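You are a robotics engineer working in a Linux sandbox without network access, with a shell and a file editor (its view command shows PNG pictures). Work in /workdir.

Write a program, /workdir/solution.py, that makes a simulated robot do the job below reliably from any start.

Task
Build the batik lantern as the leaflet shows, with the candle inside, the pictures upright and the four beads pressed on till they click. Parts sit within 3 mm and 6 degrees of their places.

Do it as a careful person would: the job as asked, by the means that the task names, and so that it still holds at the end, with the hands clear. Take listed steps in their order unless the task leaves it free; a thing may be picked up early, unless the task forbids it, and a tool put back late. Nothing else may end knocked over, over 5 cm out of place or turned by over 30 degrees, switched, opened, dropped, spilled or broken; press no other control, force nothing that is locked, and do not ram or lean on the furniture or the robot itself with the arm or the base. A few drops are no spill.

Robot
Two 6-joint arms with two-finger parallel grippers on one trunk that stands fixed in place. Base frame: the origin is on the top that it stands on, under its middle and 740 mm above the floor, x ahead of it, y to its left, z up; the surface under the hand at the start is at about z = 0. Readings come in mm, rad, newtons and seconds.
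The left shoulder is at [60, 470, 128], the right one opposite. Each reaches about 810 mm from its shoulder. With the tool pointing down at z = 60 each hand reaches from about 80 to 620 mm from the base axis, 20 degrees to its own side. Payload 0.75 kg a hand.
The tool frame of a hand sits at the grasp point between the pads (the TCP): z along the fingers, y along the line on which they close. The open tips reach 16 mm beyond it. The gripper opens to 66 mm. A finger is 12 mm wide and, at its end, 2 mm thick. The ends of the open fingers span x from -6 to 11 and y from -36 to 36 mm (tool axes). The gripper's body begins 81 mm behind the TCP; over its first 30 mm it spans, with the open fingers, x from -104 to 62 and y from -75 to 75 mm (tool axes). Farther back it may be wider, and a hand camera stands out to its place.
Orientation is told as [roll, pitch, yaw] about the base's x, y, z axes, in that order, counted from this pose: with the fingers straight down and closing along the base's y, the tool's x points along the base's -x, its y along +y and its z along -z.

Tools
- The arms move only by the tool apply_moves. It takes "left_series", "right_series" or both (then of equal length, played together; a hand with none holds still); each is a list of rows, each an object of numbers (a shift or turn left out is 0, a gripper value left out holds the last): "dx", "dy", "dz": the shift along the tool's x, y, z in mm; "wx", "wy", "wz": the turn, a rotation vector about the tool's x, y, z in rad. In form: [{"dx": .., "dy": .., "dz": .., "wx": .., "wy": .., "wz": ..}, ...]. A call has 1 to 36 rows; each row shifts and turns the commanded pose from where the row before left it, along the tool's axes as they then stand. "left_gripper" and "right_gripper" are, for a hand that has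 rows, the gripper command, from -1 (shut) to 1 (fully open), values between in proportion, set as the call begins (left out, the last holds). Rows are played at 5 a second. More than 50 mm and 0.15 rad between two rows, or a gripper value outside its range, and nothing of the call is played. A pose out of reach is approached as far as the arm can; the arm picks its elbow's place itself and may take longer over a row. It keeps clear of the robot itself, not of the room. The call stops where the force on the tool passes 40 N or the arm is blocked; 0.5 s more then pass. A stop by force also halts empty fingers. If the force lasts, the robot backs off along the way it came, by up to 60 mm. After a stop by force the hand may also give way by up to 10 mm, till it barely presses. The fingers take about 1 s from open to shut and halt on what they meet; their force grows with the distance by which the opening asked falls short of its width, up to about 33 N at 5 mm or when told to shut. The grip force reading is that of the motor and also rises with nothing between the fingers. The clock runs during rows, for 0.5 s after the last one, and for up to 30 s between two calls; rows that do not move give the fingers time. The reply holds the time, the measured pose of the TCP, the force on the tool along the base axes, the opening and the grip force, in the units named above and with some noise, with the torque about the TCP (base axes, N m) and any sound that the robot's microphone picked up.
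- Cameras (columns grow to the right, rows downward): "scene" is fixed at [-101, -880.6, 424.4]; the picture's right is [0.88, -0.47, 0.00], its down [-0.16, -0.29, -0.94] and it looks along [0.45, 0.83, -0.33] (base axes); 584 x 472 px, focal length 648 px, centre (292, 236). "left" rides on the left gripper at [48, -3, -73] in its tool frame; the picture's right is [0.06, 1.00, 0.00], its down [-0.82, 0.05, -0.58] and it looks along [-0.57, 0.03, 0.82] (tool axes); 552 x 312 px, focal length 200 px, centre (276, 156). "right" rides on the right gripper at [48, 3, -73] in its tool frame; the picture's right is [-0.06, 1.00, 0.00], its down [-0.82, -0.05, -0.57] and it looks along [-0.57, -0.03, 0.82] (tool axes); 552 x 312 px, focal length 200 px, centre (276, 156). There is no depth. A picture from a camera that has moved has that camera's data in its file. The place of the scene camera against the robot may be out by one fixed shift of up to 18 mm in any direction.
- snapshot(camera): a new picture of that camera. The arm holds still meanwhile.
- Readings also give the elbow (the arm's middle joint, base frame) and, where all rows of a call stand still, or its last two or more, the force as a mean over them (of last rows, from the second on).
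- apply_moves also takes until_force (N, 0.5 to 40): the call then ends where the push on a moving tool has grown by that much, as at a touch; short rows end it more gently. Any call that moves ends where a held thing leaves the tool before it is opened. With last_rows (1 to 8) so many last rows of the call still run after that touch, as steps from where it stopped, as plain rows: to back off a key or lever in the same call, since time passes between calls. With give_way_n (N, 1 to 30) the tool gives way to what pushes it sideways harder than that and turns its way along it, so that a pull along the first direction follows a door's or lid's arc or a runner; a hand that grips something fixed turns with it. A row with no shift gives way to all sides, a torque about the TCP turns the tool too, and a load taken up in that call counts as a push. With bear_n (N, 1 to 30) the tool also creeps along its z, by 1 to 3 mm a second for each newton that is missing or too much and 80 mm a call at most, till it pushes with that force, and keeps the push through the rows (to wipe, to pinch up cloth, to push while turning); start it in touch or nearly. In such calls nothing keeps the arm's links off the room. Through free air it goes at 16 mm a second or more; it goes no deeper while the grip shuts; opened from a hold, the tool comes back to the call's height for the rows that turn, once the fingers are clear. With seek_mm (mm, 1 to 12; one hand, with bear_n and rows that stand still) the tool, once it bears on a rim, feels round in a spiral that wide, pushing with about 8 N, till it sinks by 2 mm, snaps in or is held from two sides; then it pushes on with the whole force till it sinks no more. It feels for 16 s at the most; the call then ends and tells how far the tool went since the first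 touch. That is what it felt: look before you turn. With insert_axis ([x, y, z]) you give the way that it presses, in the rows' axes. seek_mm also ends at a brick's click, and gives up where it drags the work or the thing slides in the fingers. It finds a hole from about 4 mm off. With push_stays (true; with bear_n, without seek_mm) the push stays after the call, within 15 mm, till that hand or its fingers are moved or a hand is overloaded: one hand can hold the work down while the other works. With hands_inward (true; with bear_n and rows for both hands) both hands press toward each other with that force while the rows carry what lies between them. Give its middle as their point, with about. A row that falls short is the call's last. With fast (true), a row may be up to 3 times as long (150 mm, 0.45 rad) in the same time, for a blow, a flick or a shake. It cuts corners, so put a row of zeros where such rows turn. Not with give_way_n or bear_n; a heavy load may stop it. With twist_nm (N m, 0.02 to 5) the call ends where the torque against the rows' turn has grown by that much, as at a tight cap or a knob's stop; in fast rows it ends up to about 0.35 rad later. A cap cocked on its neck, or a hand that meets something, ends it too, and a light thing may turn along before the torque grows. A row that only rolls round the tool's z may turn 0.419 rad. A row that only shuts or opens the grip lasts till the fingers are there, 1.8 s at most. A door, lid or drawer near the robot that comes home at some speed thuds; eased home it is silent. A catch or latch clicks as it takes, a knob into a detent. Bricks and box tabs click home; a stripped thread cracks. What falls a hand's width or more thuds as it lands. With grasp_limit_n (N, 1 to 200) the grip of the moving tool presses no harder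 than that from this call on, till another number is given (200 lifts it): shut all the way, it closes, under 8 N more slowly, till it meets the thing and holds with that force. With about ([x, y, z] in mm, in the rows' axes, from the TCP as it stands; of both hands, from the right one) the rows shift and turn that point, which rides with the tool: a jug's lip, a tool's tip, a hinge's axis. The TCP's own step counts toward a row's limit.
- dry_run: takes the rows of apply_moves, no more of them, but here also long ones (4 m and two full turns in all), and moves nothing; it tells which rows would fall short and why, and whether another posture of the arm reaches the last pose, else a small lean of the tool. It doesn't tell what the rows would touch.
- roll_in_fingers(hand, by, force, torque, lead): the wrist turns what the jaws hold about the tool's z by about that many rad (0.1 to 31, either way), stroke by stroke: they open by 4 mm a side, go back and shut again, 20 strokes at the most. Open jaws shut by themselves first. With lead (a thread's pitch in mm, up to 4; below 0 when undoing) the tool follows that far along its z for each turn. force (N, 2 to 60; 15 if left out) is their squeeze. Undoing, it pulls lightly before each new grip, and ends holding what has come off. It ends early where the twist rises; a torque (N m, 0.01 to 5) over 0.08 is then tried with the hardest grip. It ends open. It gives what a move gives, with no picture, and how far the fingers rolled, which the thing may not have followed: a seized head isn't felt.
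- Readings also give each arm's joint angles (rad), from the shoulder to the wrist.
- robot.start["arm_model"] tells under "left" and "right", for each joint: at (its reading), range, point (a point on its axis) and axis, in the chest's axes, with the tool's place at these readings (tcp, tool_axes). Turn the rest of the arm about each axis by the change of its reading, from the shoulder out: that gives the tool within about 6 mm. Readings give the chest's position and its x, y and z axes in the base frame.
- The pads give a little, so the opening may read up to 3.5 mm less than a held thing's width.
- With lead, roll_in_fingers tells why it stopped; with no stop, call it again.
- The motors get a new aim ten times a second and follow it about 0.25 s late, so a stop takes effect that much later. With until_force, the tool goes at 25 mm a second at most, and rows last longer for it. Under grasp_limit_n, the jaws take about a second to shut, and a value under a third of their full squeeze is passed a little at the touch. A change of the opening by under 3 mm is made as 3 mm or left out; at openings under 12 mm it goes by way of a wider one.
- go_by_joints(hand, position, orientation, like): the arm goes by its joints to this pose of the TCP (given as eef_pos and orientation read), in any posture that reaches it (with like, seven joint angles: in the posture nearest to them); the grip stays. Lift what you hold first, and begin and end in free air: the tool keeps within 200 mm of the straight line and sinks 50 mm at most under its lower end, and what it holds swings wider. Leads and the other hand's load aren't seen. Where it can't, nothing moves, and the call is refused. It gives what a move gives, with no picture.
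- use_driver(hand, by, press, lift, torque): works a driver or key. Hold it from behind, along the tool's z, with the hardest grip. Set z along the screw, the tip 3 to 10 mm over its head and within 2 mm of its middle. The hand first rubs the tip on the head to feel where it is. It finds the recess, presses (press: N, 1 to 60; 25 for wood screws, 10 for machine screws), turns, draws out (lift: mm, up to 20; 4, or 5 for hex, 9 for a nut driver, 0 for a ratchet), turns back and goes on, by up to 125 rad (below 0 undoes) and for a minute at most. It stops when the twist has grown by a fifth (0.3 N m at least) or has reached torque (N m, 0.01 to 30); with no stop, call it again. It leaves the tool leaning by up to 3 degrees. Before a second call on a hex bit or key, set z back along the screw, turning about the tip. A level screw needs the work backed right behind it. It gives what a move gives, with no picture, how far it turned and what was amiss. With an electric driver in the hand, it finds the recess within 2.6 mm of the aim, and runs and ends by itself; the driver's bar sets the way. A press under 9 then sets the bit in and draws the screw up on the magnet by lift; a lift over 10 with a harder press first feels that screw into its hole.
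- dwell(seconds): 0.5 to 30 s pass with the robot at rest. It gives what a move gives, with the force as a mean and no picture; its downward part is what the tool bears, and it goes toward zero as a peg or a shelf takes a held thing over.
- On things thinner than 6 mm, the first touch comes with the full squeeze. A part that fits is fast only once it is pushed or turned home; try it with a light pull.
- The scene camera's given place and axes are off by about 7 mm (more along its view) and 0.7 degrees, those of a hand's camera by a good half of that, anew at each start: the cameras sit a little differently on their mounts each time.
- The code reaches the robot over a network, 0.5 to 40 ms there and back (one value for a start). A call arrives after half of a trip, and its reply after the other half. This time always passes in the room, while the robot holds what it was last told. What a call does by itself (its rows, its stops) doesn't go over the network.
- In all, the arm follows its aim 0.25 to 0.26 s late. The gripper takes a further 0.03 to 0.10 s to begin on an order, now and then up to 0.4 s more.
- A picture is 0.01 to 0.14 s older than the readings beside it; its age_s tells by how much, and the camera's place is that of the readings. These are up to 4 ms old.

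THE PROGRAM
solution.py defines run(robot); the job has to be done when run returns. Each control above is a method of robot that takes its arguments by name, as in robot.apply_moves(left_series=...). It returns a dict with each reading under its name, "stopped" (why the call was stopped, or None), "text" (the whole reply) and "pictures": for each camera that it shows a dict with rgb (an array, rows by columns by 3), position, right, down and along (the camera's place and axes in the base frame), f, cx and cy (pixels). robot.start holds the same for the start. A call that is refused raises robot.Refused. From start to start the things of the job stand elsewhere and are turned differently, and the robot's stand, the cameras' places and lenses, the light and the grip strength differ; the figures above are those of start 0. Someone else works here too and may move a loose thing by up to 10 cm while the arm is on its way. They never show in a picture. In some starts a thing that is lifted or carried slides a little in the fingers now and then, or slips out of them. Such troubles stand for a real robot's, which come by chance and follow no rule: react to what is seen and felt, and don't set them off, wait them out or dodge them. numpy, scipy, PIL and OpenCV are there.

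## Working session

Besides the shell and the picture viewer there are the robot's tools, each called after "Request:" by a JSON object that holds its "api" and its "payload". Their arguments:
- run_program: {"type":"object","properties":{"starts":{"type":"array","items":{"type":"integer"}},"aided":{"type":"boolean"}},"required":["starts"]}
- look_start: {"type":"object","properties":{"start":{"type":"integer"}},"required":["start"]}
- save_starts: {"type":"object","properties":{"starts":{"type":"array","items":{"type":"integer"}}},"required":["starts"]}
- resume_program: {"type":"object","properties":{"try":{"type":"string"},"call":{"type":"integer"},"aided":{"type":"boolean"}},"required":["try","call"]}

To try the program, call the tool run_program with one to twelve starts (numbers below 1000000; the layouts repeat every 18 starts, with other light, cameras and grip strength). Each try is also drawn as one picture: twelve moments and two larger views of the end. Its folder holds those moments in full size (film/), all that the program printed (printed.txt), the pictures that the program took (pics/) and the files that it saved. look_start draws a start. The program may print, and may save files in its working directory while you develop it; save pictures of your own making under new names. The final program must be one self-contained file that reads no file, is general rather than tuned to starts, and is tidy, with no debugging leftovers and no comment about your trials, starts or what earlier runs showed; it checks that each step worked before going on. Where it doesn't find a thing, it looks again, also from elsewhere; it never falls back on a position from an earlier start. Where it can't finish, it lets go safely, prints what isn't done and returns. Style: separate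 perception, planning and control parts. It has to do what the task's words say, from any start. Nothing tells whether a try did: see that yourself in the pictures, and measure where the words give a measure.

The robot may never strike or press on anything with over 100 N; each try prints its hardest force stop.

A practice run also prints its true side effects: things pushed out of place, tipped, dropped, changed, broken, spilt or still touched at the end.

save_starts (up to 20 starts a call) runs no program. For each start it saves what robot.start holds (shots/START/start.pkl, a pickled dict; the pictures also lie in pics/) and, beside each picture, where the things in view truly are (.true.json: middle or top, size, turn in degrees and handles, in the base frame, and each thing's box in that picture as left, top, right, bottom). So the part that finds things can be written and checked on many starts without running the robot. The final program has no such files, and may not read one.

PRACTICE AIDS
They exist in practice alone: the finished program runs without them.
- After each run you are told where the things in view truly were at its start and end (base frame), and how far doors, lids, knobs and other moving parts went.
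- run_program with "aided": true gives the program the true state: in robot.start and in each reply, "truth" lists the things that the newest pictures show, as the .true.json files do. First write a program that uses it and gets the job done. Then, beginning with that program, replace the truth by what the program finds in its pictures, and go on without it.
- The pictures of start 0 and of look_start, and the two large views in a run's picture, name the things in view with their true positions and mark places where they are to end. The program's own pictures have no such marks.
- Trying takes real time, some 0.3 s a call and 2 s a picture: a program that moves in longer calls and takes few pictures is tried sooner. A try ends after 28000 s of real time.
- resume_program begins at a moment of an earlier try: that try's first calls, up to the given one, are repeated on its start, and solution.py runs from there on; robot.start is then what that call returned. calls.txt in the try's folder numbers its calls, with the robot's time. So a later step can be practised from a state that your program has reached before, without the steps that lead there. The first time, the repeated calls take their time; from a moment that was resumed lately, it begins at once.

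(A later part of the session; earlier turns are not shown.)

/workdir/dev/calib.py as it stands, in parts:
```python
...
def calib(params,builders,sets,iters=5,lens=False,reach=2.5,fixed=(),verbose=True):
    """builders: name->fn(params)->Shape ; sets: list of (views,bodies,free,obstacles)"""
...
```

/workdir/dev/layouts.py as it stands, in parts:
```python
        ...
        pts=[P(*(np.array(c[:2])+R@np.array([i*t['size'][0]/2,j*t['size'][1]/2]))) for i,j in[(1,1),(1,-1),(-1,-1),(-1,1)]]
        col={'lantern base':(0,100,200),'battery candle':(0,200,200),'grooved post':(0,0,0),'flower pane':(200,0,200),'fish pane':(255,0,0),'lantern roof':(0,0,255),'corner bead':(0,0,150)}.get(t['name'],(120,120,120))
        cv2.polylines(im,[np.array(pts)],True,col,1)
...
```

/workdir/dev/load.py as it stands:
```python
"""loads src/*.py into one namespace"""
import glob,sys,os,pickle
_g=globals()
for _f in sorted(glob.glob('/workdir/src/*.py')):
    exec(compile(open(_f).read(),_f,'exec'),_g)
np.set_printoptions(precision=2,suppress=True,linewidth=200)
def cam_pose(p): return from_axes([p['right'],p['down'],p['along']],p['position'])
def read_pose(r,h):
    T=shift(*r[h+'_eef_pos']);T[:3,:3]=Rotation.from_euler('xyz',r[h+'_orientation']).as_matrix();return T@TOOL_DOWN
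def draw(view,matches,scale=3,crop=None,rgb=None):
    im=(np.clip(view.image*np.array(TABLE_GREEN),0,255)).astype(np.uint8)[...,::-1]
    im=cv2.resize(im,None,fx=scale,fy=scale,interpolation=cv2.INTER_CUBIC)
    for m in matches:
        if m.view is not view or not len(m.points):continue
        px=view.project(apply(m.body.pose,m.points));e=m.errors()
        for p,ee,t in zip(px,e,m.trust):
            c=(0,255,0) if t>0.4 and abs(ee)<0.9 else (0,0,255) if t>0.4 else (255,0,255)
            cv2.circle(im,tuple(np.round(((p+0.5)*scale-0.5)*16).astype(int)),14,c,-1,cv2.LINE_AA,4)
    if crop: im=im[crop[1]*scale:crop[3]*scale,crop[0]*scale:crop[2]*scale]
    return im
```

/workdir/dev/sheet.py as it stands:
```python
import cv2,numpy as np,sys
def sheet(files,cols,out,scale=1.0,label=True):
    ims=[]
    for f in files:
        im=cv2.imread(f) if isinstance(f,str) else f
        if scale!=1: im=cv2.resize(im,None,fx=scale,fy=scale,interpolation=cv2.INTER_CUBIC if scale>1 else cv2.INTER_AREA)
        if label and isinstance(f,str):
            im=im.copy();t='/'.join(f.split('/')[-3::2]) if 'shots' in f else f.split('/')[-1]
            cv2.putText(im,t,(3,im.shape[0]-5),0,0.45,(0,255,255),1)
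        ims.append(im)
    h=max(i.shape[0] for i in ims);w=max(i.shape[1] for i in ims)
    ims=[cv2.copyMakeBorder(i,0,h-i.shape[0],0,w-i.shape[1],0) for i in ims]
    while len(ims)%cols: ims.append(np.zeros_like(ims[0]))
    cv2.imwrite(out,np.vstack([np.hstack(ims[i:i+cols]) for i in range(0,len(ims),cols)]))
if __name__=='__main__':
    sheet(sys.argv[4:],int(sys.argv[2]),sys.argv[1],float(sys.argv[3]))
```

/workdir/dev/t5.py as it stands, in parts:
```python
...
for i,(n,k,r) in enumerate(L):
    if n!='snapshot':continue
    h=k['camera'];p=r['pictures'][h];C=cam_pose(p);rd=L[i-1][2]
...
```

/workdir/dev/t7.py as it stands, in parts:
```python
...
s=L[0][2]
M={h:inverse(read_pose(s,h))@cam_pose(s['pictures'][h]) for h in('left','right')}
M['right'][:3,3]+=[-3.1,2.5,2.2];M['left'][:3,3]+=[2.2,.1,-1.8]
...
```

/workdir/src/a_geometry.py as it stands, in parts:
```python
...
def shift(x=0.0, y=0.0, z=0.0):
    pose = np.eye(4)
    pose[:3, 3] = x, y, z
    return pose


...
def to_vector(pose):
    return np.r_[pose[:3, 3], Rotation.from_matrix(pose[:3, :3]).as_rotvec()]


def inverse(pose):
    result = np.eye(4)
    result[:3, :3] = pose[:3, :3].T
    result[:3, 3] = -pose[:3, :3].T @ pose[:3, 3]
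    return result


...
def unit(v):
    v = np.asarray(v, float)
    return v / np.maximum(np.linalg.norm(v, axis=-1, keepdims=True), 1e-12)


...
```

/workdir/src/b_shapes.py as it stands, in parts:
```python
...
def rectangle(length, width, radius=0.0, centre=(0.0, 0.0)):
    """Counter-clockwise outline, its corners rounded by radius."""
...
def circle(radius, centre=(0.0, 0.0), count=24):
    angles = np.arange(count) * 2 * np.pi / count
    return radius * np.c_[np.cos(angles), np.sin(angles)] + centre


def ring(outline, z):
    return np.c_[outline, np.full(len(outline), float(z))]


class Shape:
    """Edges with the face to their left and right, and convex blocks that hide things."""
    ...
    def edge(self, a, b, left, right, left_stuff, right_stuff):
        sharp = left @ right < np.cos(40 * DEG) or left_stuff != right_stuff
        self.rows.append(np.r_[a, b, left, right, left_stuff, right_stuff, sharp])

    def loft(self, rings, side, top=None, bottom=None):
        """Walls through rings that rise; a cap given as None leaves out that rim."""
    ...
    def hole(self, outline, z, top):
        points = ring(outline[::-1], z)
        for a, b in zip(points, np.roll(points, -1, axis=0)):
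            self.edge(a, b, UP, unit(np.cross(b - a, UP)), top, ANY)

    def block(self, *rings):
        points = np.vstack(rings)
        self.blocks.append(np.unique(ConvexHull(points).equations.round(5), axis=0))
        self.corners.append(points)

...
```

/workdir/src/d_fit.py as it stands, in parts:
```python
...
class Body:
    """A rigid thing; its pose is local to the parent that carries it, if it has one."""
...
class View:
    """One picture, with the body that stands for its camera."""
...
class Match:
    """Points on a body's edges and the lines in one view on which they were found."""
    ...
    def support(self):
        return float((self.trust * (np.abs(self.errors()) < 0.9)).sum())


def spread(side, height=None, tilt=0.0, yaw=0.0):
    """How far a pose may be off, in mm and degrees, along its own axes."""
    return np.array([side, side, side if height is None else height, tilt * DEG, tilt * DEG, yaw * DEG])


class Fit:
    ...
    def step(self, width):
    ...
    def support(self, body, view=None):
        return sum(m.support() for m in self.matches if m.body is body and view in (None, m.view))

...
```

View /workdir/v/a.png

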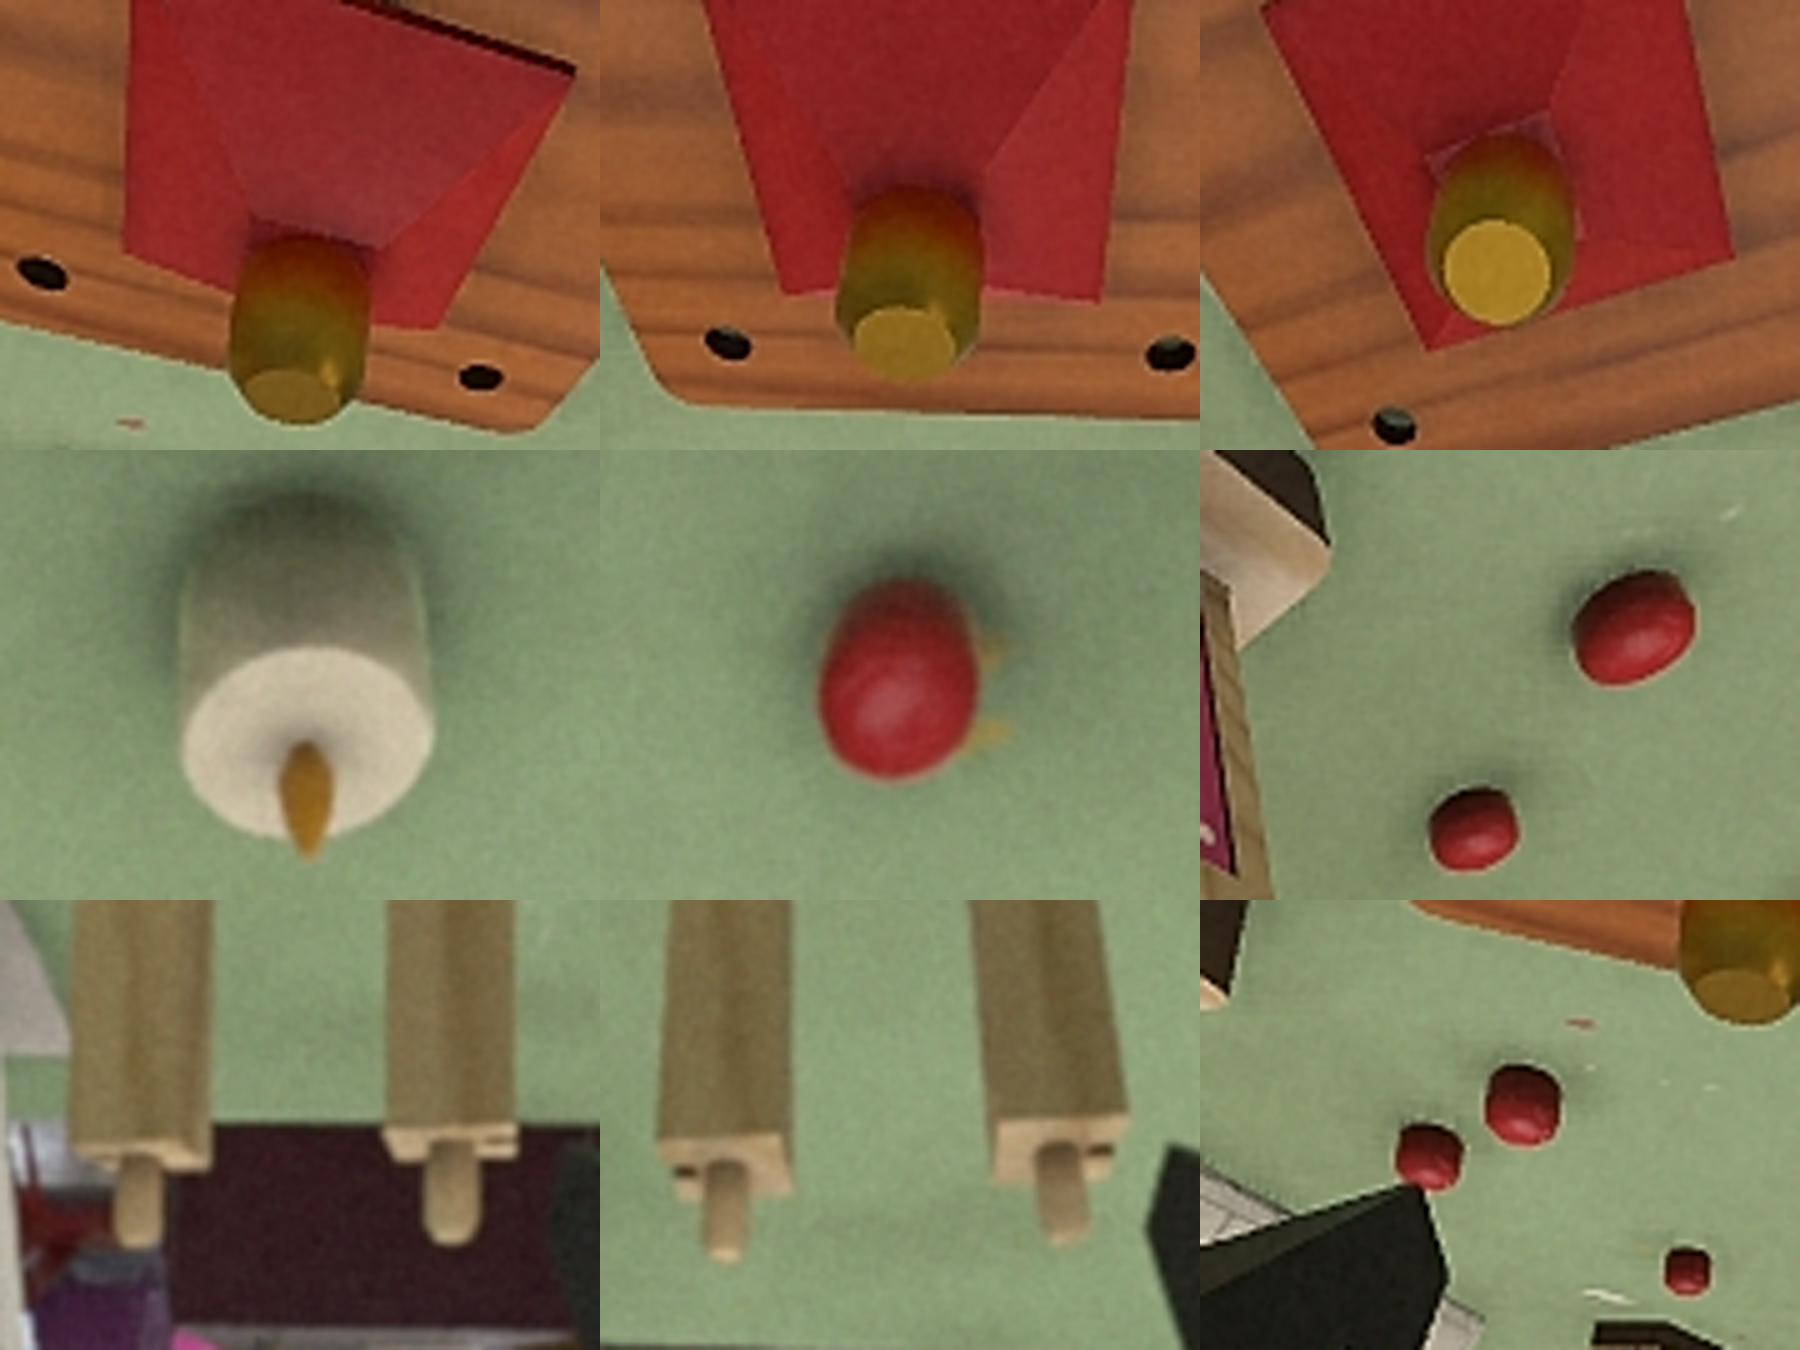

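```bash
cd /workdir/dev; cat t6.py; python - <<'E'
import pickle,numpy as np
s=pickle.load(open('../shots/0/start.pkl','rb'))
print(s['arm_model']['left']);print(s['text'][:1500])
import json
print(open('../shots/0/pics/000_scene.true.json').read()[:1500])
E
cd ..; P=runs/005_start9/pics; python dev/sheet.py v/a.png 4 0.85 $(ls $P/0[0-9][0-9]_left.png $P/0[0-9][0-9]_right.png | grep -v 000_)
```

```text
from load import *
from xlib import Kin
st,D=pickle.load(open('d007.pkl','rb'))
def joints(K,q):
    P,R,J=K.fk(q,True);return P,R,J
for h in D:
    K=Kin(st,h);d=D[h];print(h,len(d))
    M0=inverse(d[0][0])@d[0][2];print('given mount',to_vector(M0))
    pre=[]
    for T,q,C,V,I in d:
        P,R,J=K.fk(q,True)
        # gravity levers: torque of unit weights at elbow, wrist, hand
        Jv=J[:3];Jw=J[3:]
        lever=lambda X,upto:np.array([(Jv[:,j]+np.cross(Jw[:,j],X-P))[2] if j<upto else 0 for j in range(6)])/500
        W=P-R[:,2]*200;H=P-R[:,2]*110
        up=np.sin(q[1])*306/500
        pre.append((T,q,J,lever(W,3),lever(H,6),up,V,I,C))
    def model(x,mode):
        out=[];raw=[]
        B=flat(140+x[0],95+x[1],9*DEG+x[2]);M=from_vector(x[3:9])
        for T,q,J,lw,lh,up,V,I,C in pre:
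            dq=x[9:15].copy()
            if mode>=1: dq+=x[15:21]*lh; dq[1]+=x[21]*up
            if mode>=2: dq+=x[22:28]*np.sin(q)+x[28:34]*np.cos(q)
            if mode>=3: dq+=x[34:40]*np.tanh(lh*30)
            P0,R0_=K.fk(q);P1,R1=K.fk(q+dq)
            A=np.eye(4);A[:3,:3]=R1@R0_.T;A[:3,3]=P1-A[:3,:3]@P0
            pred=A@C@inverse(M0)@M@M0
            e=to_vector(inverse(pred)@B@V);raw.append(e)
            cov=np.linalg.inv(I)*0.5+np.diag([.2,.2,.2,1e-3,1e-3,1e-3])**2
            out.append(np.linalg.cholesky(np.linalg.inv(cov)).T@e)
        pr=np.r_[1,1,0.01,[4]*3,[0.01]*3,[0.05]*31]
        return np.r_[np.concatenate(out),x/pr],np.array(raw)
    for mode in(0,1,2,3):
        r=least_squares(lambda x:model(x,mode)[0],np.zeros(40),loss='soft_l1',x_scale=np.r_[1,1,0.01,[1]*3,[0.01]*34],max_nfev=15)
        x=r.x;raw=model(x,mode)[1]
        print('mode',mode,'rms',raw[:,:3].std(0),raw[:,3:].std(0)/DEG,'base',x[:2],x[2]/DEG,'mount',x[3:6],x[6:9]/DEG,'\n  off',x[9:15]/DEG,'comp',x[15:22]/DEG,'\n  harm',x[22:34]/DEG,'bl',x[34:]/DEG)
{'at': [0.90268, 0.29897, 0.0, 1.08769, -0.00105, 1.76784, 0.90146], 'range': [[-3.05433, 3.05433], [-1.81514, 1.22173], [0.0, 0.0], [0.03491, 3.10669], [-3.05433, 3.05433], [-1.8326, 2.19911], [-3.05433, 3.05433]], 'point': [[60.0, 470.0, -48.0], [60.0, 470.0, 0.0], [60.0, 470.0, 0.0], [150.0, 356.0, 269.2], [271.8, 201.6, 305.8], [332.7, 124.4, 324.1], [332.0, 125.6, 219.4]], 'axis': [[0.0, 0.0, -1.0], [0.785, 0.6195, 0.0], [0.0, 0.0, 0.0], [0.785, 0.6195, 0.0], [-0.609, 0.7718, -0.183], [0.7849, 0.6196, 0.0011], [0.0072, -0.0109, 0.9999]], 'slides': [False, False, False, False, False, False, False], 'tcp': [331.3, 126.6, 124.4], 'tool_axes': [[-1.0, 0.0003, 0.0064], [0.0004, 0.9999, 0.0108], [-0.0064, 0.0109, -0.9999]]}
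clock: 0.0
left_eef_pos: [331.4, 126.7, 252.3]
left_orientation: [0.01, 0.007, 0.0]
left_contact_force: [0.5, -0.9, 0.3]
left_ft_torque: [-0.03, -0.02, 0.03]
left_opening: 66.0
left_grasp_force: 0.0
left_joint angles: [0.902, 0.298, 0.0, 1.087, -0.002, 1.768, 0.901]
left_elbow: [150.0, 356.0, 396.9]
right_eef_pos: [329.4, -129.5, 214.3]
right_orientation: [-0.011, 0.007, 0.0]
right_contact_force: [0.0, 0.2, -0.2]
right_ft_torque: [-0.01, -0.01, 0.01]
right_opening: 66.0
right_grasp_force: 0.0
right_joint angles: [0.901, 0.269, 0.0, 1.262, 0.0, 1.625, 0.901]
right_elbow: [145.0, -363.1, 402.0]
chest position: [0.0, 0.1, 127.9]
chest axes: [[1.0, 0.0, 0.0], [0.0, 1.0, 0.0], [0.0, 0.0, 1.0]]
{"time_s": 0.0, "things": [{"name": "lantern base", "centre": [411.0, 47.0, 9.0], "size": [124.0, 124.0, 18.0], "yaw": -91.0, "tilt": 0, "foot_top_z": [0.0, 18.0], "box": [258, 231, 346, 274]}, {"name": "battery candle", "centre": [200.0, 1.0, 25.0], "size": [38.0, 38.0, 49.0], "yaw": -45.0, "tilt": 0, "foot_top_z": [0.0, 49.0], "box": [182, 260, 202, 294]}, {"name": "grooved post", "centre": [337.0, 321.0, 72.0], "size": [20.0, 20.0, 132.0], "yaw": -89.0, "tilt": 0, "foot_top_z": [6.0, 139.0], "box": [195, 154, 206, 215]}, {"name": "grooved post", "centre": [338.0, 266.0, 72.0], "size": [20.0, 20.0, 132.0], "yaw": 1.0, "tilt": 0, "foot_top_z": [6.0, 139.0]}, {"name": "grooved post", "centre": [339.0, 211.0, 72.0], "size": [20.0, 20.0, 132.0], "yaw": -89.0, "tilt": 0, "foot_top_z": [6.0, 139.0]}, {"name": "grooved post", "centre": [340.0, 156.0, 72.0], "size": [20.0, 20.0, 132.0], "yaw": -179.0, "tilt": 0, "foot_top_z": [6.0, 139.0]}, {"name": "flower pane", "centre": [340.0, -341.0, 58.0], "size": [73.0, 4.0, 104.0], "yaw": -99.0, "tilt": 0, "foot_top_z": [6.0, 110.0], "box": [386, 274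, 422, 366]}, {"name": "flower pane", "centre": [376.0, -448.0, 58.0], "size": [73.0, 4.0, 104.0], "yaw": -99.0, "tilt": 0, "foot_top_z": [6.0, 110.0], "box": [469, 301, 518, 404]}, {"name": "fish pane", "centre": [323.0, -440.0, 58.0], "size": [73.0, 4.0, 104.0], "yaw": -99.0, "tilt": 0, "foot_top_z": [6.0, 110.0], "box": [425, 308, 472, 414]}, {"name": "fish pane", "centre": [393.0, -350.0, 5
```

View /workdir/v/a.png

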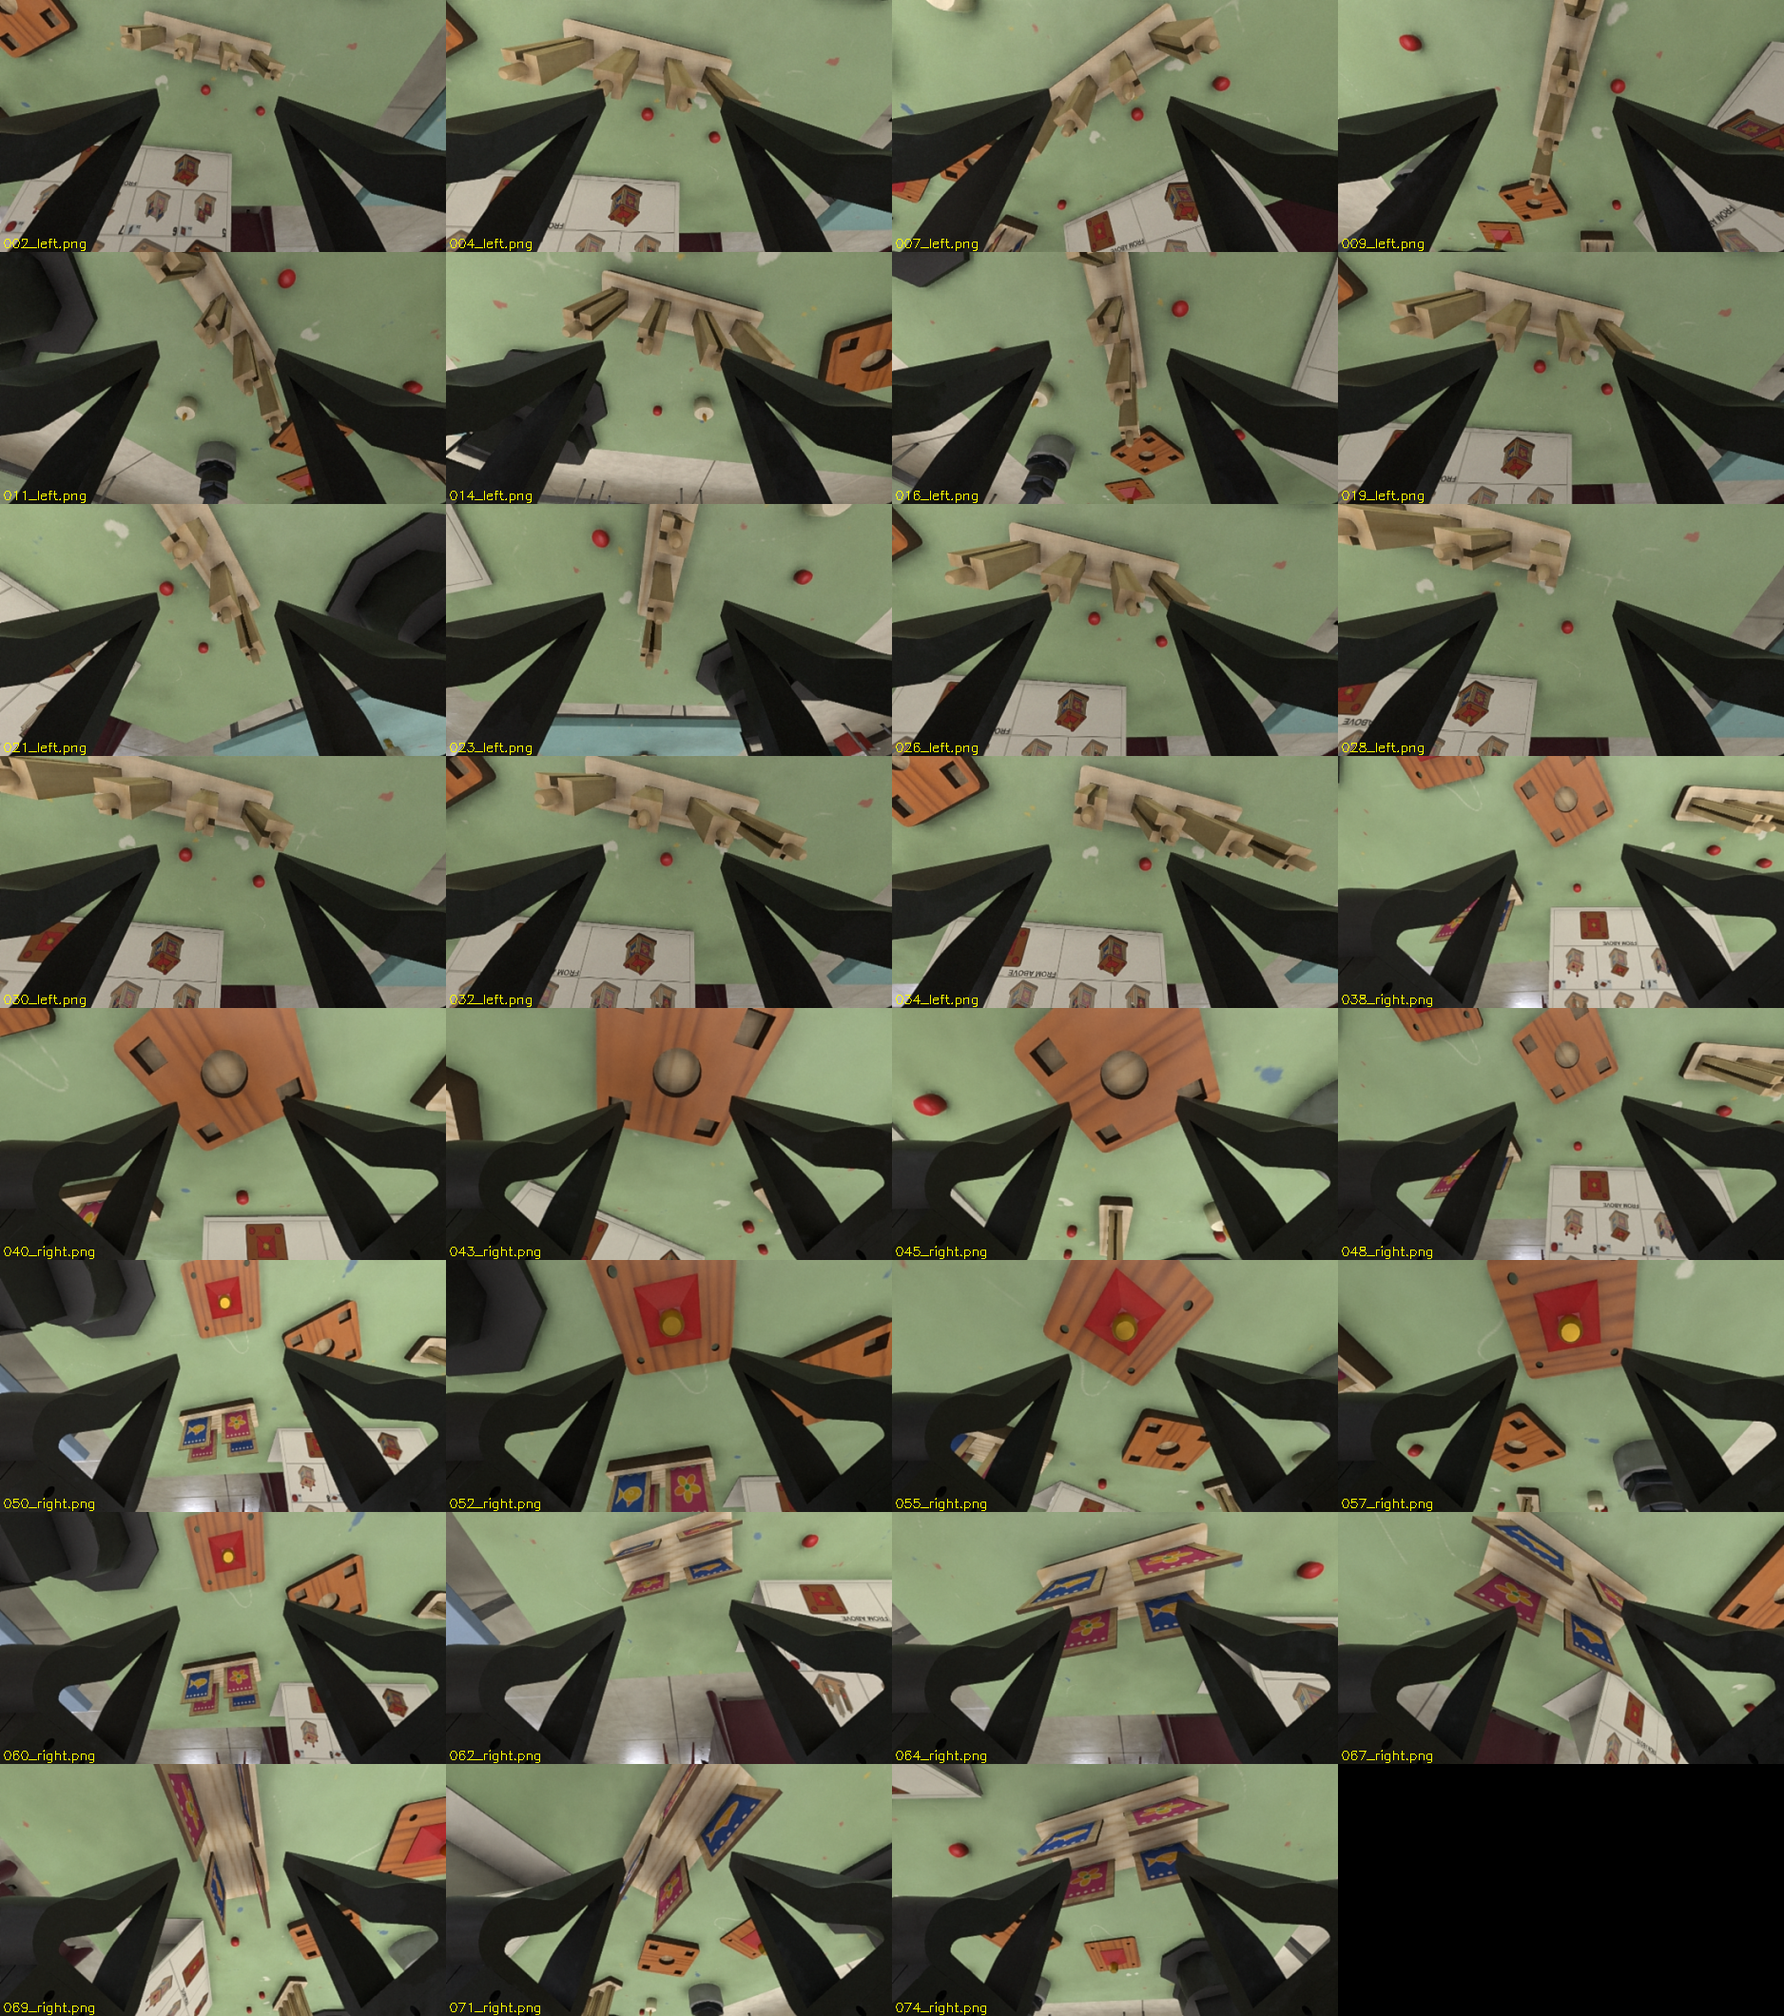

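```bash
cd /workdir; cat > dev/parts.py <<'E'
from load import *
CORNERS=[(1,1),(-1,1),(-1,-1),(1,-1)]
P=dict(fa=9.4,fb=-0.4,fy=0.55,fs=0.131,fbs=0.40,fox=0.2,foy=0.33,ft=2.0,
  bH=18.,bS=124.,br=8.,bso=20.5,bpr=19.5,
  rS=120.,rr=8.,rt=6.,rh=4.5,rp=30.,rpz=7.5,rq=8.,rqz=24.,k0=7.,k1=10.,k1z=30.,k2=10.,k2z=39.,k3=7.,kH=44.,
  pw=20.,pH=118.,pg=2.5,pd=5.,pr=4.,pc=2.,pt=2.5,pT=132.5,
  aL=210.,aW=52.,aH=16.,ar=6.,qL=200.,qW=90.,qH=24.,qr=6.,
  nW=73.,nT=4.,nH=104.,nx=28.,nz0=10.,nz1=96.,
  cr=19.,cH=30.,cf=4.5,cT=49.,
  d0=6.,d1=9.,d2=10.,d3=10.,d4=8.5,d5=4.,dH=18.)
def finger(p,side):
    s=Shape();m=np.array([1,side,1.])
    A=np.array([p['fa'],p['fy'],16]);B=np.array([p['fb'],p['fy'],16]);C=B+np.array([-p['fbs'],p['fs'],-1])*60
    D=A+[0,p['ft'],0];E=D+np.array([p['fox'],p['foy'],-1])*40
    eye=np.array([48,0,-73.])
    for a,b in((E,D),(A,B),(B,C)):
        a,b=(a*m,b*m)[::side];n=unit(eye-a)
        s.edge(a,b,n,-n,BLACK,ANY)
    tip=np.array([(-0.4,.5,16),(9.4,.5,16),(9.4,2.6,16),(-.4,2.6,16)])
    s.block(tip*m,np.array([(x,y,-50) for x in(-27,22.5) for y in(9,25)])*m)
    s.block(np.array([(18+14.5*np.cos(a),y,-55+14.5*np.sin(a)) for a in np.arange(12)*np.pi/6 for y in(6,33)])*m,np.array([(x,y,-81) for x in(-27,26) for y in(10,33)])*m)
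    return s
def slab(s,L,W,r,H,top):
    o=rectangle(L,W,r);s.loft([ring(o,0),ring(o,H)],BURNT,top,BURNT);s.block(ring(o,0),ring(o,H))
def base(p):
    s=Shape();slab(s,p['bS'],p['bS'],p['br'],p['bH'],ORANGE)
    for c in CORNERS:s.hole(rectangle(p['bso'],p['bso'],0,42*np.array(c)),p['bH'],ORANGE)
    s.hole(circle(p['bpr'],count=32),p['bH'],ORANGE);return s
def lathe(s,prof,side,top,bottom,n=20):
    R=[ring(circle(r,count=n),z) for r,z in prof];s.loft(R,side,top,bottom);s.block(*R)
def roof(p):
    s=Shape();slab(s,p['rS'],p['rS'],p['rr'],p['rt'],ORANGE)
    for c in CORNERS:s.hole(circle(p['rh'],42*np.array(c),12),p['rt'],ORANGE)
    R=[ring(rectangle(2*p['rp'],2*p['rp']),p['rpz']),ring(rectangle(2*p['rq'],2*p['rq']),p['rqz'])]
    s.block(*R)
    for a,b in zip(R[0],np.roll(R[0],-1,0)):
        o=unit(np.cross(b-a,UP));s.edge(a,b,unit(o+UP*1.3),o,RED,ANY)
    lathe(s,[(p['k0'],p['rqz']),(p['k1'],p['k1z']),(p['k2'],p['k2z']),(p['k3'],p['kH'])],ANY,YELLOW,None)
    return s
def post(p):
    s=Shape();w=p['pw']/2;g=p['pg'];d=w-p['pd']
    o=np.array([(w,-w),(w,-g),(d,-g),(d,g),(w,g),(w,w),(g,w),(g,d),(-g,d),(-g,w),(-w,w),(-w,-w)])
    s.loft([ring(o,0),ring(o,p['pH'])],[WOOD,ANY,ANY,ANY,WOOD,WOOD,ANY,ANY,ANY,WOOD,WOOD,WOOD],END_GRAIN,WOOD)
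    s.block(ring(o,0),ring(o,p['pH']))
    lathe(s,[(p['pr'],p['pH']),(p['pr'],p['pT']-p['pc']),(p['pt'],p['pT'])],ANY,END_GRAIN,None,12)
    return s
def postrack(p):
    s=Shape();slab(s,p['aL'],p['aW'],p['ar'],p['aH'],PLY);return s
def panerack(p):
    s=Shape();slab(s,p['qL'],p['qW'],p['qr'],p['qH'],PLY);return s
def pane(p,col):
    s=Shape();o=rectangle(p['nW'],p['nT']);s.loft([ring(o,0),ring(o,p['nH'])],WOOD,ANY,WOOD);s.block(ring(o,0),ring(o,p['nH']))
    for side in(1,-1):
        c=np.array([(-p['nx'],p['nz0']),(p['nx'],p['nz0']),(p['nx'],p['nz1']),(-p['nx'],p['nz1'])])
        pts=np.c_[-side*c[:,0],np.full(4,side*p['nT']/2),c[:,1]];n=np.array([0,side,0.])
        for a,b in zip(pts,np.roll(pts,-1,0)):s.edge(a,b,n,n,col,WOOD)
    return s
def candle(p):
    s=Shape();lathe(s,[(p['cr'],0),(p['cr'],p['cH'])],ANY,CREAM,ANY,32)
    lathe(s,[(2,p['cH']),(p['cf'],p['cH']+7),(0.8,p['cT'])],YELLOW,None,None,8);return s
def bead(p):
    s=Shape();lathe(s,[(p['d0'],0),(p['d1'],2.5),(p['d2'],6),(p['d3'],11),(p['d4'],15),(p['d5'],p['dH'])],RED,None,RED,16);return s
BUILD={'lantern base':base,'lantern roof':roof,'grooved post':post,'post rack':postrack,'pane rack':panerack,'flower pane':lambda p:pane(p,PINK),'fish pane':lambda p:pane(p,BLUE),'battery candle':candle,'corner bead':bead,
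 'f+':lambda p:finger(p,1),'f-':lambda p:finger(p,-1)}
def snaps(log):
    L=pickle.load(open(log,'rb'));last=L[0][2];out=[]
    for i,(n,k,r) in enumerate(L):
        if 'left_eef_pos' in r:last=r
        if n=='snapshot':
            for h,p in r['pictures'].items():out.append((i,h,p,last,r.get('truth')))
    return L[0][2],out
E
cat > dev/t8.py <<'E'
from parts import *
from calib import calib
from sheet import sheet
sets=[];info=[]
for log,sel in(('008_start17',range(0,23)),('005_start9',(2,7,16,38,40,52))):
    st,S=snaps('../runs/%s/log.pkl'%log)
    for h in('left','right'):
        M=inverse(read_pose(st,h))@cam_pose(st['pictures'][h]);cam=Body('cam',None,M)
        if log[2]=='8':cam.local[:3,3]+={'right':[-3.1,2.5,2.2],'left':[2.2,.1,-1.8]}[h]
        for i,hh,p,r,t in S:
            if hh==h and i in sel and r[h+'_opening']>10:
                v=View(p,cam);F=[Body(n,BUILD[n](P),shift(0,s*r[h+'_opening']/2,0)) for n,s in(('f+',1),('f-',-1))]
                info.append((log,h,v,F,cam,M.copy()))
groups={}
for log,h,v,F,cam,M in info:groups.setdefault((log,h),[]).append((v,F,cam,M))
class MFit(Fit):
    def __init__(s,views,bodies,free,obst,reaches=(6,4,2.5,2),priors=None):
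        s.moving=list(free);s.priors=[(priors or {}).get(b,b.local) for b in s.moving]
        s.stiffness=np.concatenate([np.maximum(free[b],1e-6) for b in s.moving])**-2.
        for reach in reaches:
            s.matches=[Match(v,b,[],reach) for v in views for b in v.F]
            for w in(reach/2,reach/3,reach/4):s.step(max(w,.5))
import calib as C;C.Fit=MFit
for k,g in groups.items():
    for v,F,cam,M in g:v.F=F
    cam=g[0][2];free={cam:spread(4,4,.3,.3)}
    MFit([x[0] for x in g],[],free,[],(14,10,6,4,3))
    if k[0][2]=='8':sets.append(([x[0] for x in g],[f for x in g for f in x[1]],free,[]))
fp={k:v for k,v in P.items() if k[0]=='f'}
fits=calib(fp,{n:BUILD[n] for n in('f+','f-')},sets,6,reach=4,fixed=('fa',))
P.update(fp);out=[]
for k,g in groups.items():
    cam=g[0][2]
    for x in g:
        for f in x[1]:f.shape=BUILD[f.name](P)
    a=cam.local.copy();cam.local=g[0][3].copy()
    f=MFit([x[0] for x in g],[],{cam:spread(4,4,.4,.4)},[],(14,10,6,4,3,2))
    print(k,len(g),cam.local[:3,3],to_vector(inverse(g[0][3])@cam.local)[3:]/DEG,np.sqrt(np.diag(np.linalg.inv(f.information)))*np.r_[1,1,1,[57]*3],sum(m.support() for m in f.matches)/sum(len(m.points) for m in f.matches))
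    for x in g[:2]:out.append(draw(x[0],f.matches,2,(80,80,480,312)))
sheet(out,2,'../v/a.png')
E
cd dev; python t8.py
```

```text
rms 0.737 fb=-0.79(0.19) fy=-0.18(0.06) fs=0.15(0.00) fbs=0.47(0.01) fox=0.19(0.01) foy=0.42(0.02) ft=2.27(0.45) 
rms 0.168 fb=-0.52(0.13) fy=-0.15(0.03) fs=0.10(0.00) fbs=0.39(0.01) fox=0.18(0.01) foy=0.44(0.01) ft=1.98(0.33) 
('008_start17', 'left') 4 [ 49.05  -3.08 -74.26] [1.15 0.29 0.17] [0.07 0.07 0.06 0.05 0.04 0.02] 0.9873708386287511
('008_start17', 'right') 4 [ 44.11   5.67 -71.78] [ 0.95 -0.34  0.13] [0.06 0.06 0.05 0.04 0.04 0.02] 0.9877831666910897
('005_start9', 'left') 2 [ 43.32   0.84 -66.97] [ 1.18 -0.15 -0.39] [0.07 0.06 0.04 0.04 0.05 0.02] 0.9891842493711802
```

View /workdir/v/a.png

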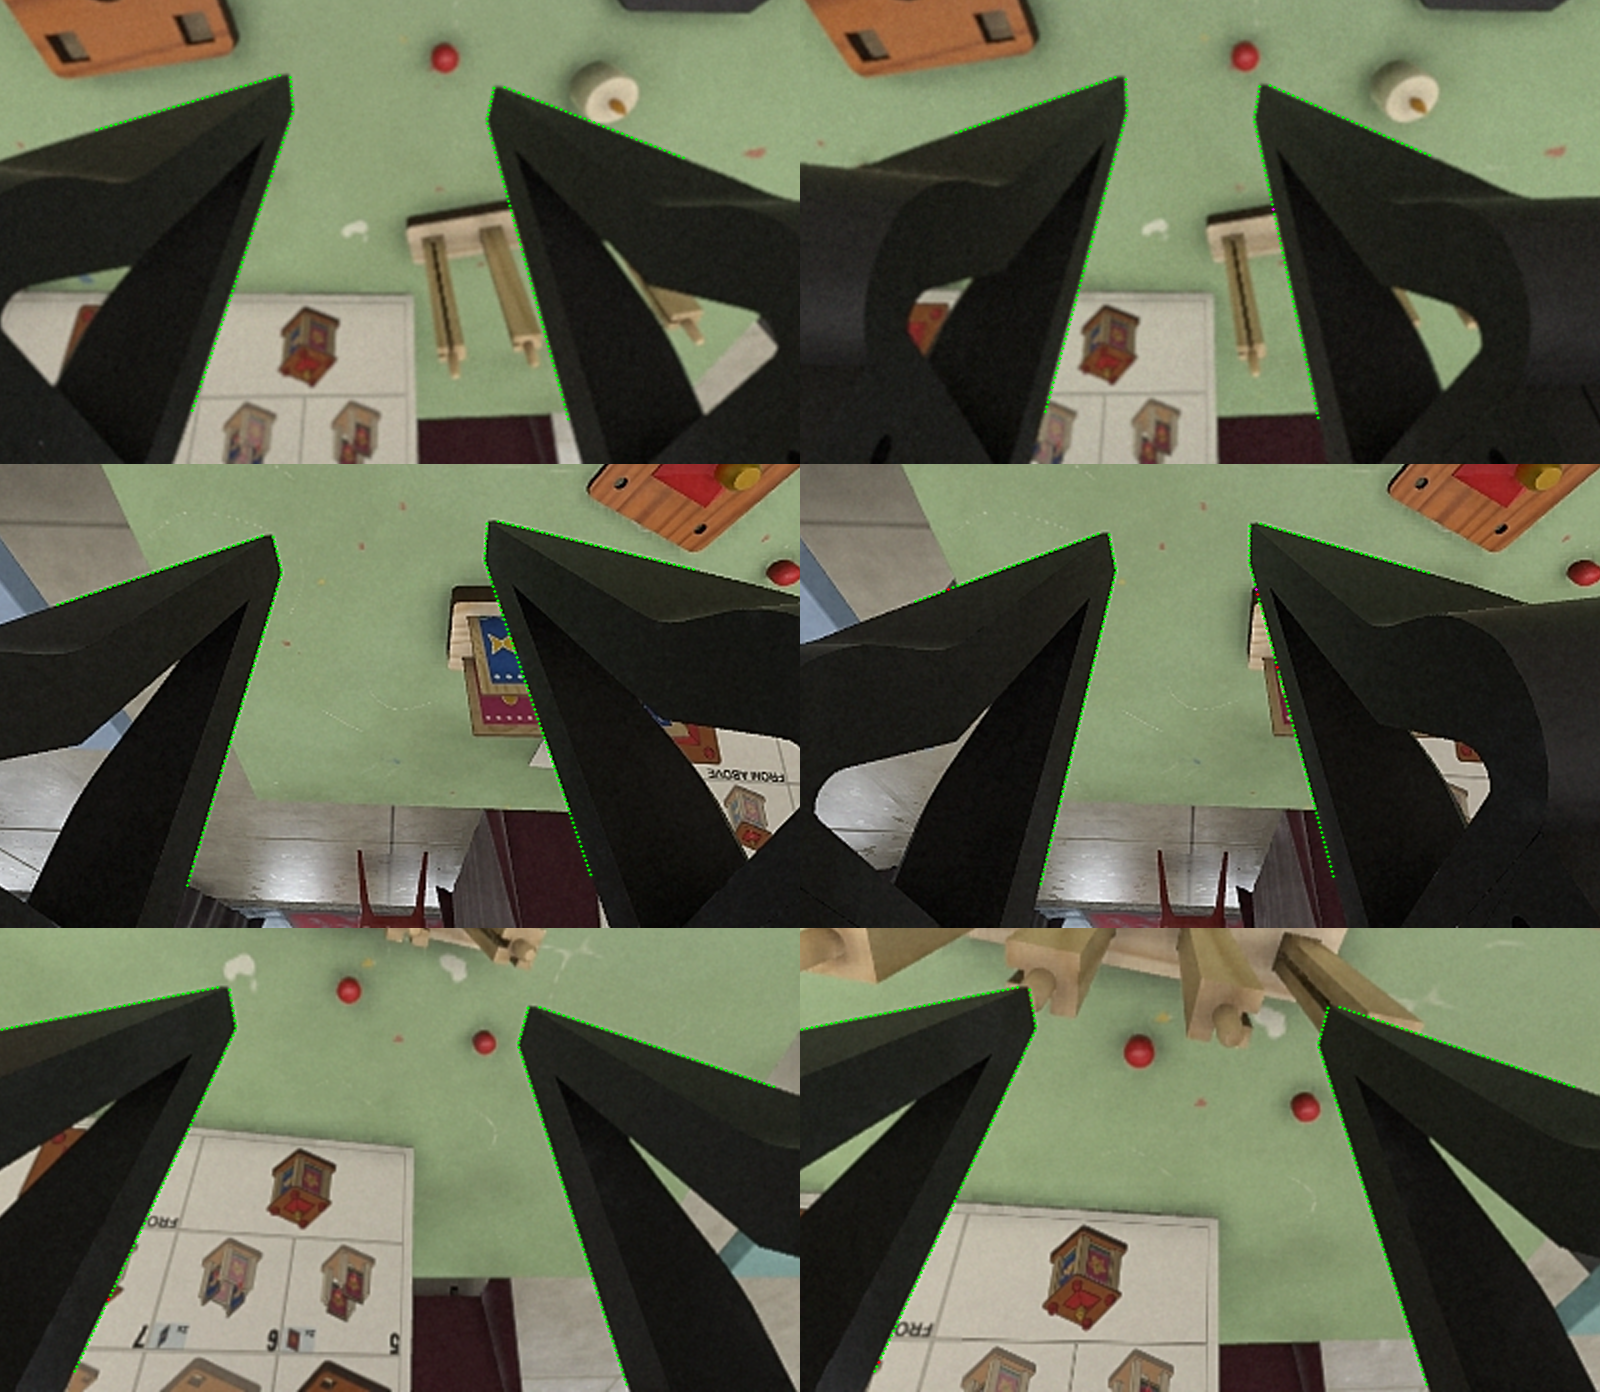

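```bash
cd /workdir/dev; sed -i "s/P=dict(fa=9.4,fb=-0.4,fy=0.55,fs=0.131,fbs=0.40,fox=0.2,foy=0.33,ft=2.0,/P=dict(fa=9.9,fb=0.0,fbz=15.8,fy=-0.15,fs=0.10,fbs=0.37,fox=0.2,foy=0.44,ft=2.0,/; s/B=np.array(\[p\['fb'\],p\['fy'\],16\])/B=np.array([p['fb'],p['fy'],p['fbz']])/" parts.py
cat >> t8.py <<'E'
print(fp);R=[]
for s in range(18):
    st=pickle.load(open(f'../shots/{s}/start.pkl','rb'))
    for h in('left','right'):
        M=inverse(read_pose(st,h))@cam_pose(st['pictures'][h]);cam=Body('cam',None,M.copy())
        v=View(st['pictures'][h],cam);v.F=[Body(n,BUILD[n](P),shift(0,s_*st[h+'_opening']/2,0)) for n,s_ in(('f+',1),('f-',-1))]
        f=MFit([v],[],{cam:spread(4,4,.5,.5)},[],(20,14,10,6,4,3,2))
        R.append(np.r_[cam.local[:3,3]-M[:3,3],to_vector(inverse(M)@cam.local)[3:]/DEG,sum(m.support() for m in f.matches)/sum(len(m.points) for m in f.matches),M[:3,3]])
R=np.array(R);print(R[:12]);g=R[:,6]>.7;print(g.sum(),R[g].mean(0),R[g].std(0))
E
sed -i 's/free={cam:spread(4,4,.3,.3)}/free={cam:spread(4,4,.02,.3)}/' t8.py; python t8.py
```

```text
rms 0.294 fb=-0.15(0.13) fbz=16.11(0.34) fy=-0.11(0.03) fs=0.10(0.00) fbs=0.36(0.00) fox=0.20(0.00) foy=0.45(0.01) ft=1.80(0.33) 
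rms 0.192 fb=-0.16(0.13) fbz=16.14(0.29) fy=-0.12(0.03) fs=0.10(0.00) fbs=0.36(0.00) fox=0.20(0.00) foy=0.45(0.01) ft=1.79(0.33) 
('008_start17', 'left') 4 [ 51.15  -3.05 -73.48] [0.1  0.23 0.13] [0.07 0.07 0.06 0.05 0.04 0.02] 0.9880424132799907
('008_start17', 'right') 4 [ 46.15   5.64 -71.12] [-0.09 -0.27  0.18] [0.06 0.06 0.05 0.04 0.04 0.02] 0.987457838973242
('005_start9', 'left') 2 [ 45.3    0.84 -66.3 ] [ 0.1  -0.2  -0.43] [0.07 0.06 0.05 0.04 0.05 0.02] 0.9902698193089109
{'fa': 9.9, 'fb': np.float64(-0.1610156221178569), 'fbz': np.float64(16.14155479519393), 'fy': np.float64(-0.11773574971970986), 'fs': np.float64(0.10102619991351237), 'fbs': np.float64(0.360122749624584), 'fox': np.float64(0.19681275572529727), 'foy': np.float64(0.4497364850972558), 'ft': np.float64(1.785789476924897)}
[[  4.06   3.53   1.94   0.06   0.28  -0.33   1.    47.71  -3.27 -72.8 ]
 [  4.92   1.69   0.1   -0.29  -0.63  -0.06   0.99  48.21   2.9  -72.8 ]
 [  0.19   2.57   0.99  -0.41   0.36   0.2    1.    47.9   -2.84 -72.39]
 [  0.     1.61  -3.25  -0.24  -0.18  -0.46   0.98  47.36   3.47 -72.9 ]
 [ -0.36  -2.77   1.26  -0.36   0.2    0.42   1.    47.41  -2.76 -73.  ]
 [  3.39   2.58  -1.16  -0.51  -0.23   0.01   0.99  47.73   2.44 -73.15]
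 [  2.89  -5.41   0.62  -0.32  -0.28   0.14   1.    48.14  -2.72 -72.91]
 [  4.86   3.36   2.83  -0.43   0.24  -0.02   0.99  47.35   3.19 -73.06]
 [ -3.54   0.1   -2.53  -0.57   0.16  -0.09   0.99  48.2   -3.39 -72.29]
 [  3.63  -0.54   0.23  -0.11  -0.19   0.27   1.    48.29   2.72 -72.93]
 [  2.39   2.67  -0.56   0.32   0.24  -0.18   0.99  47.81  -3.04 -72.48]
 [  1.54   2.06  -2.79   0.03  -0.12  -0.15   0.98  47.9    3.42 -72.91]]
35 [  1.61   0.1   -0.27  -0.12  -0.03   0.03   0.99  47.77  -0.04 -72.78] [2.96 2.43 3.06 0.21 0.33 0.25 0.02 0.33 2.94 0.24]
```

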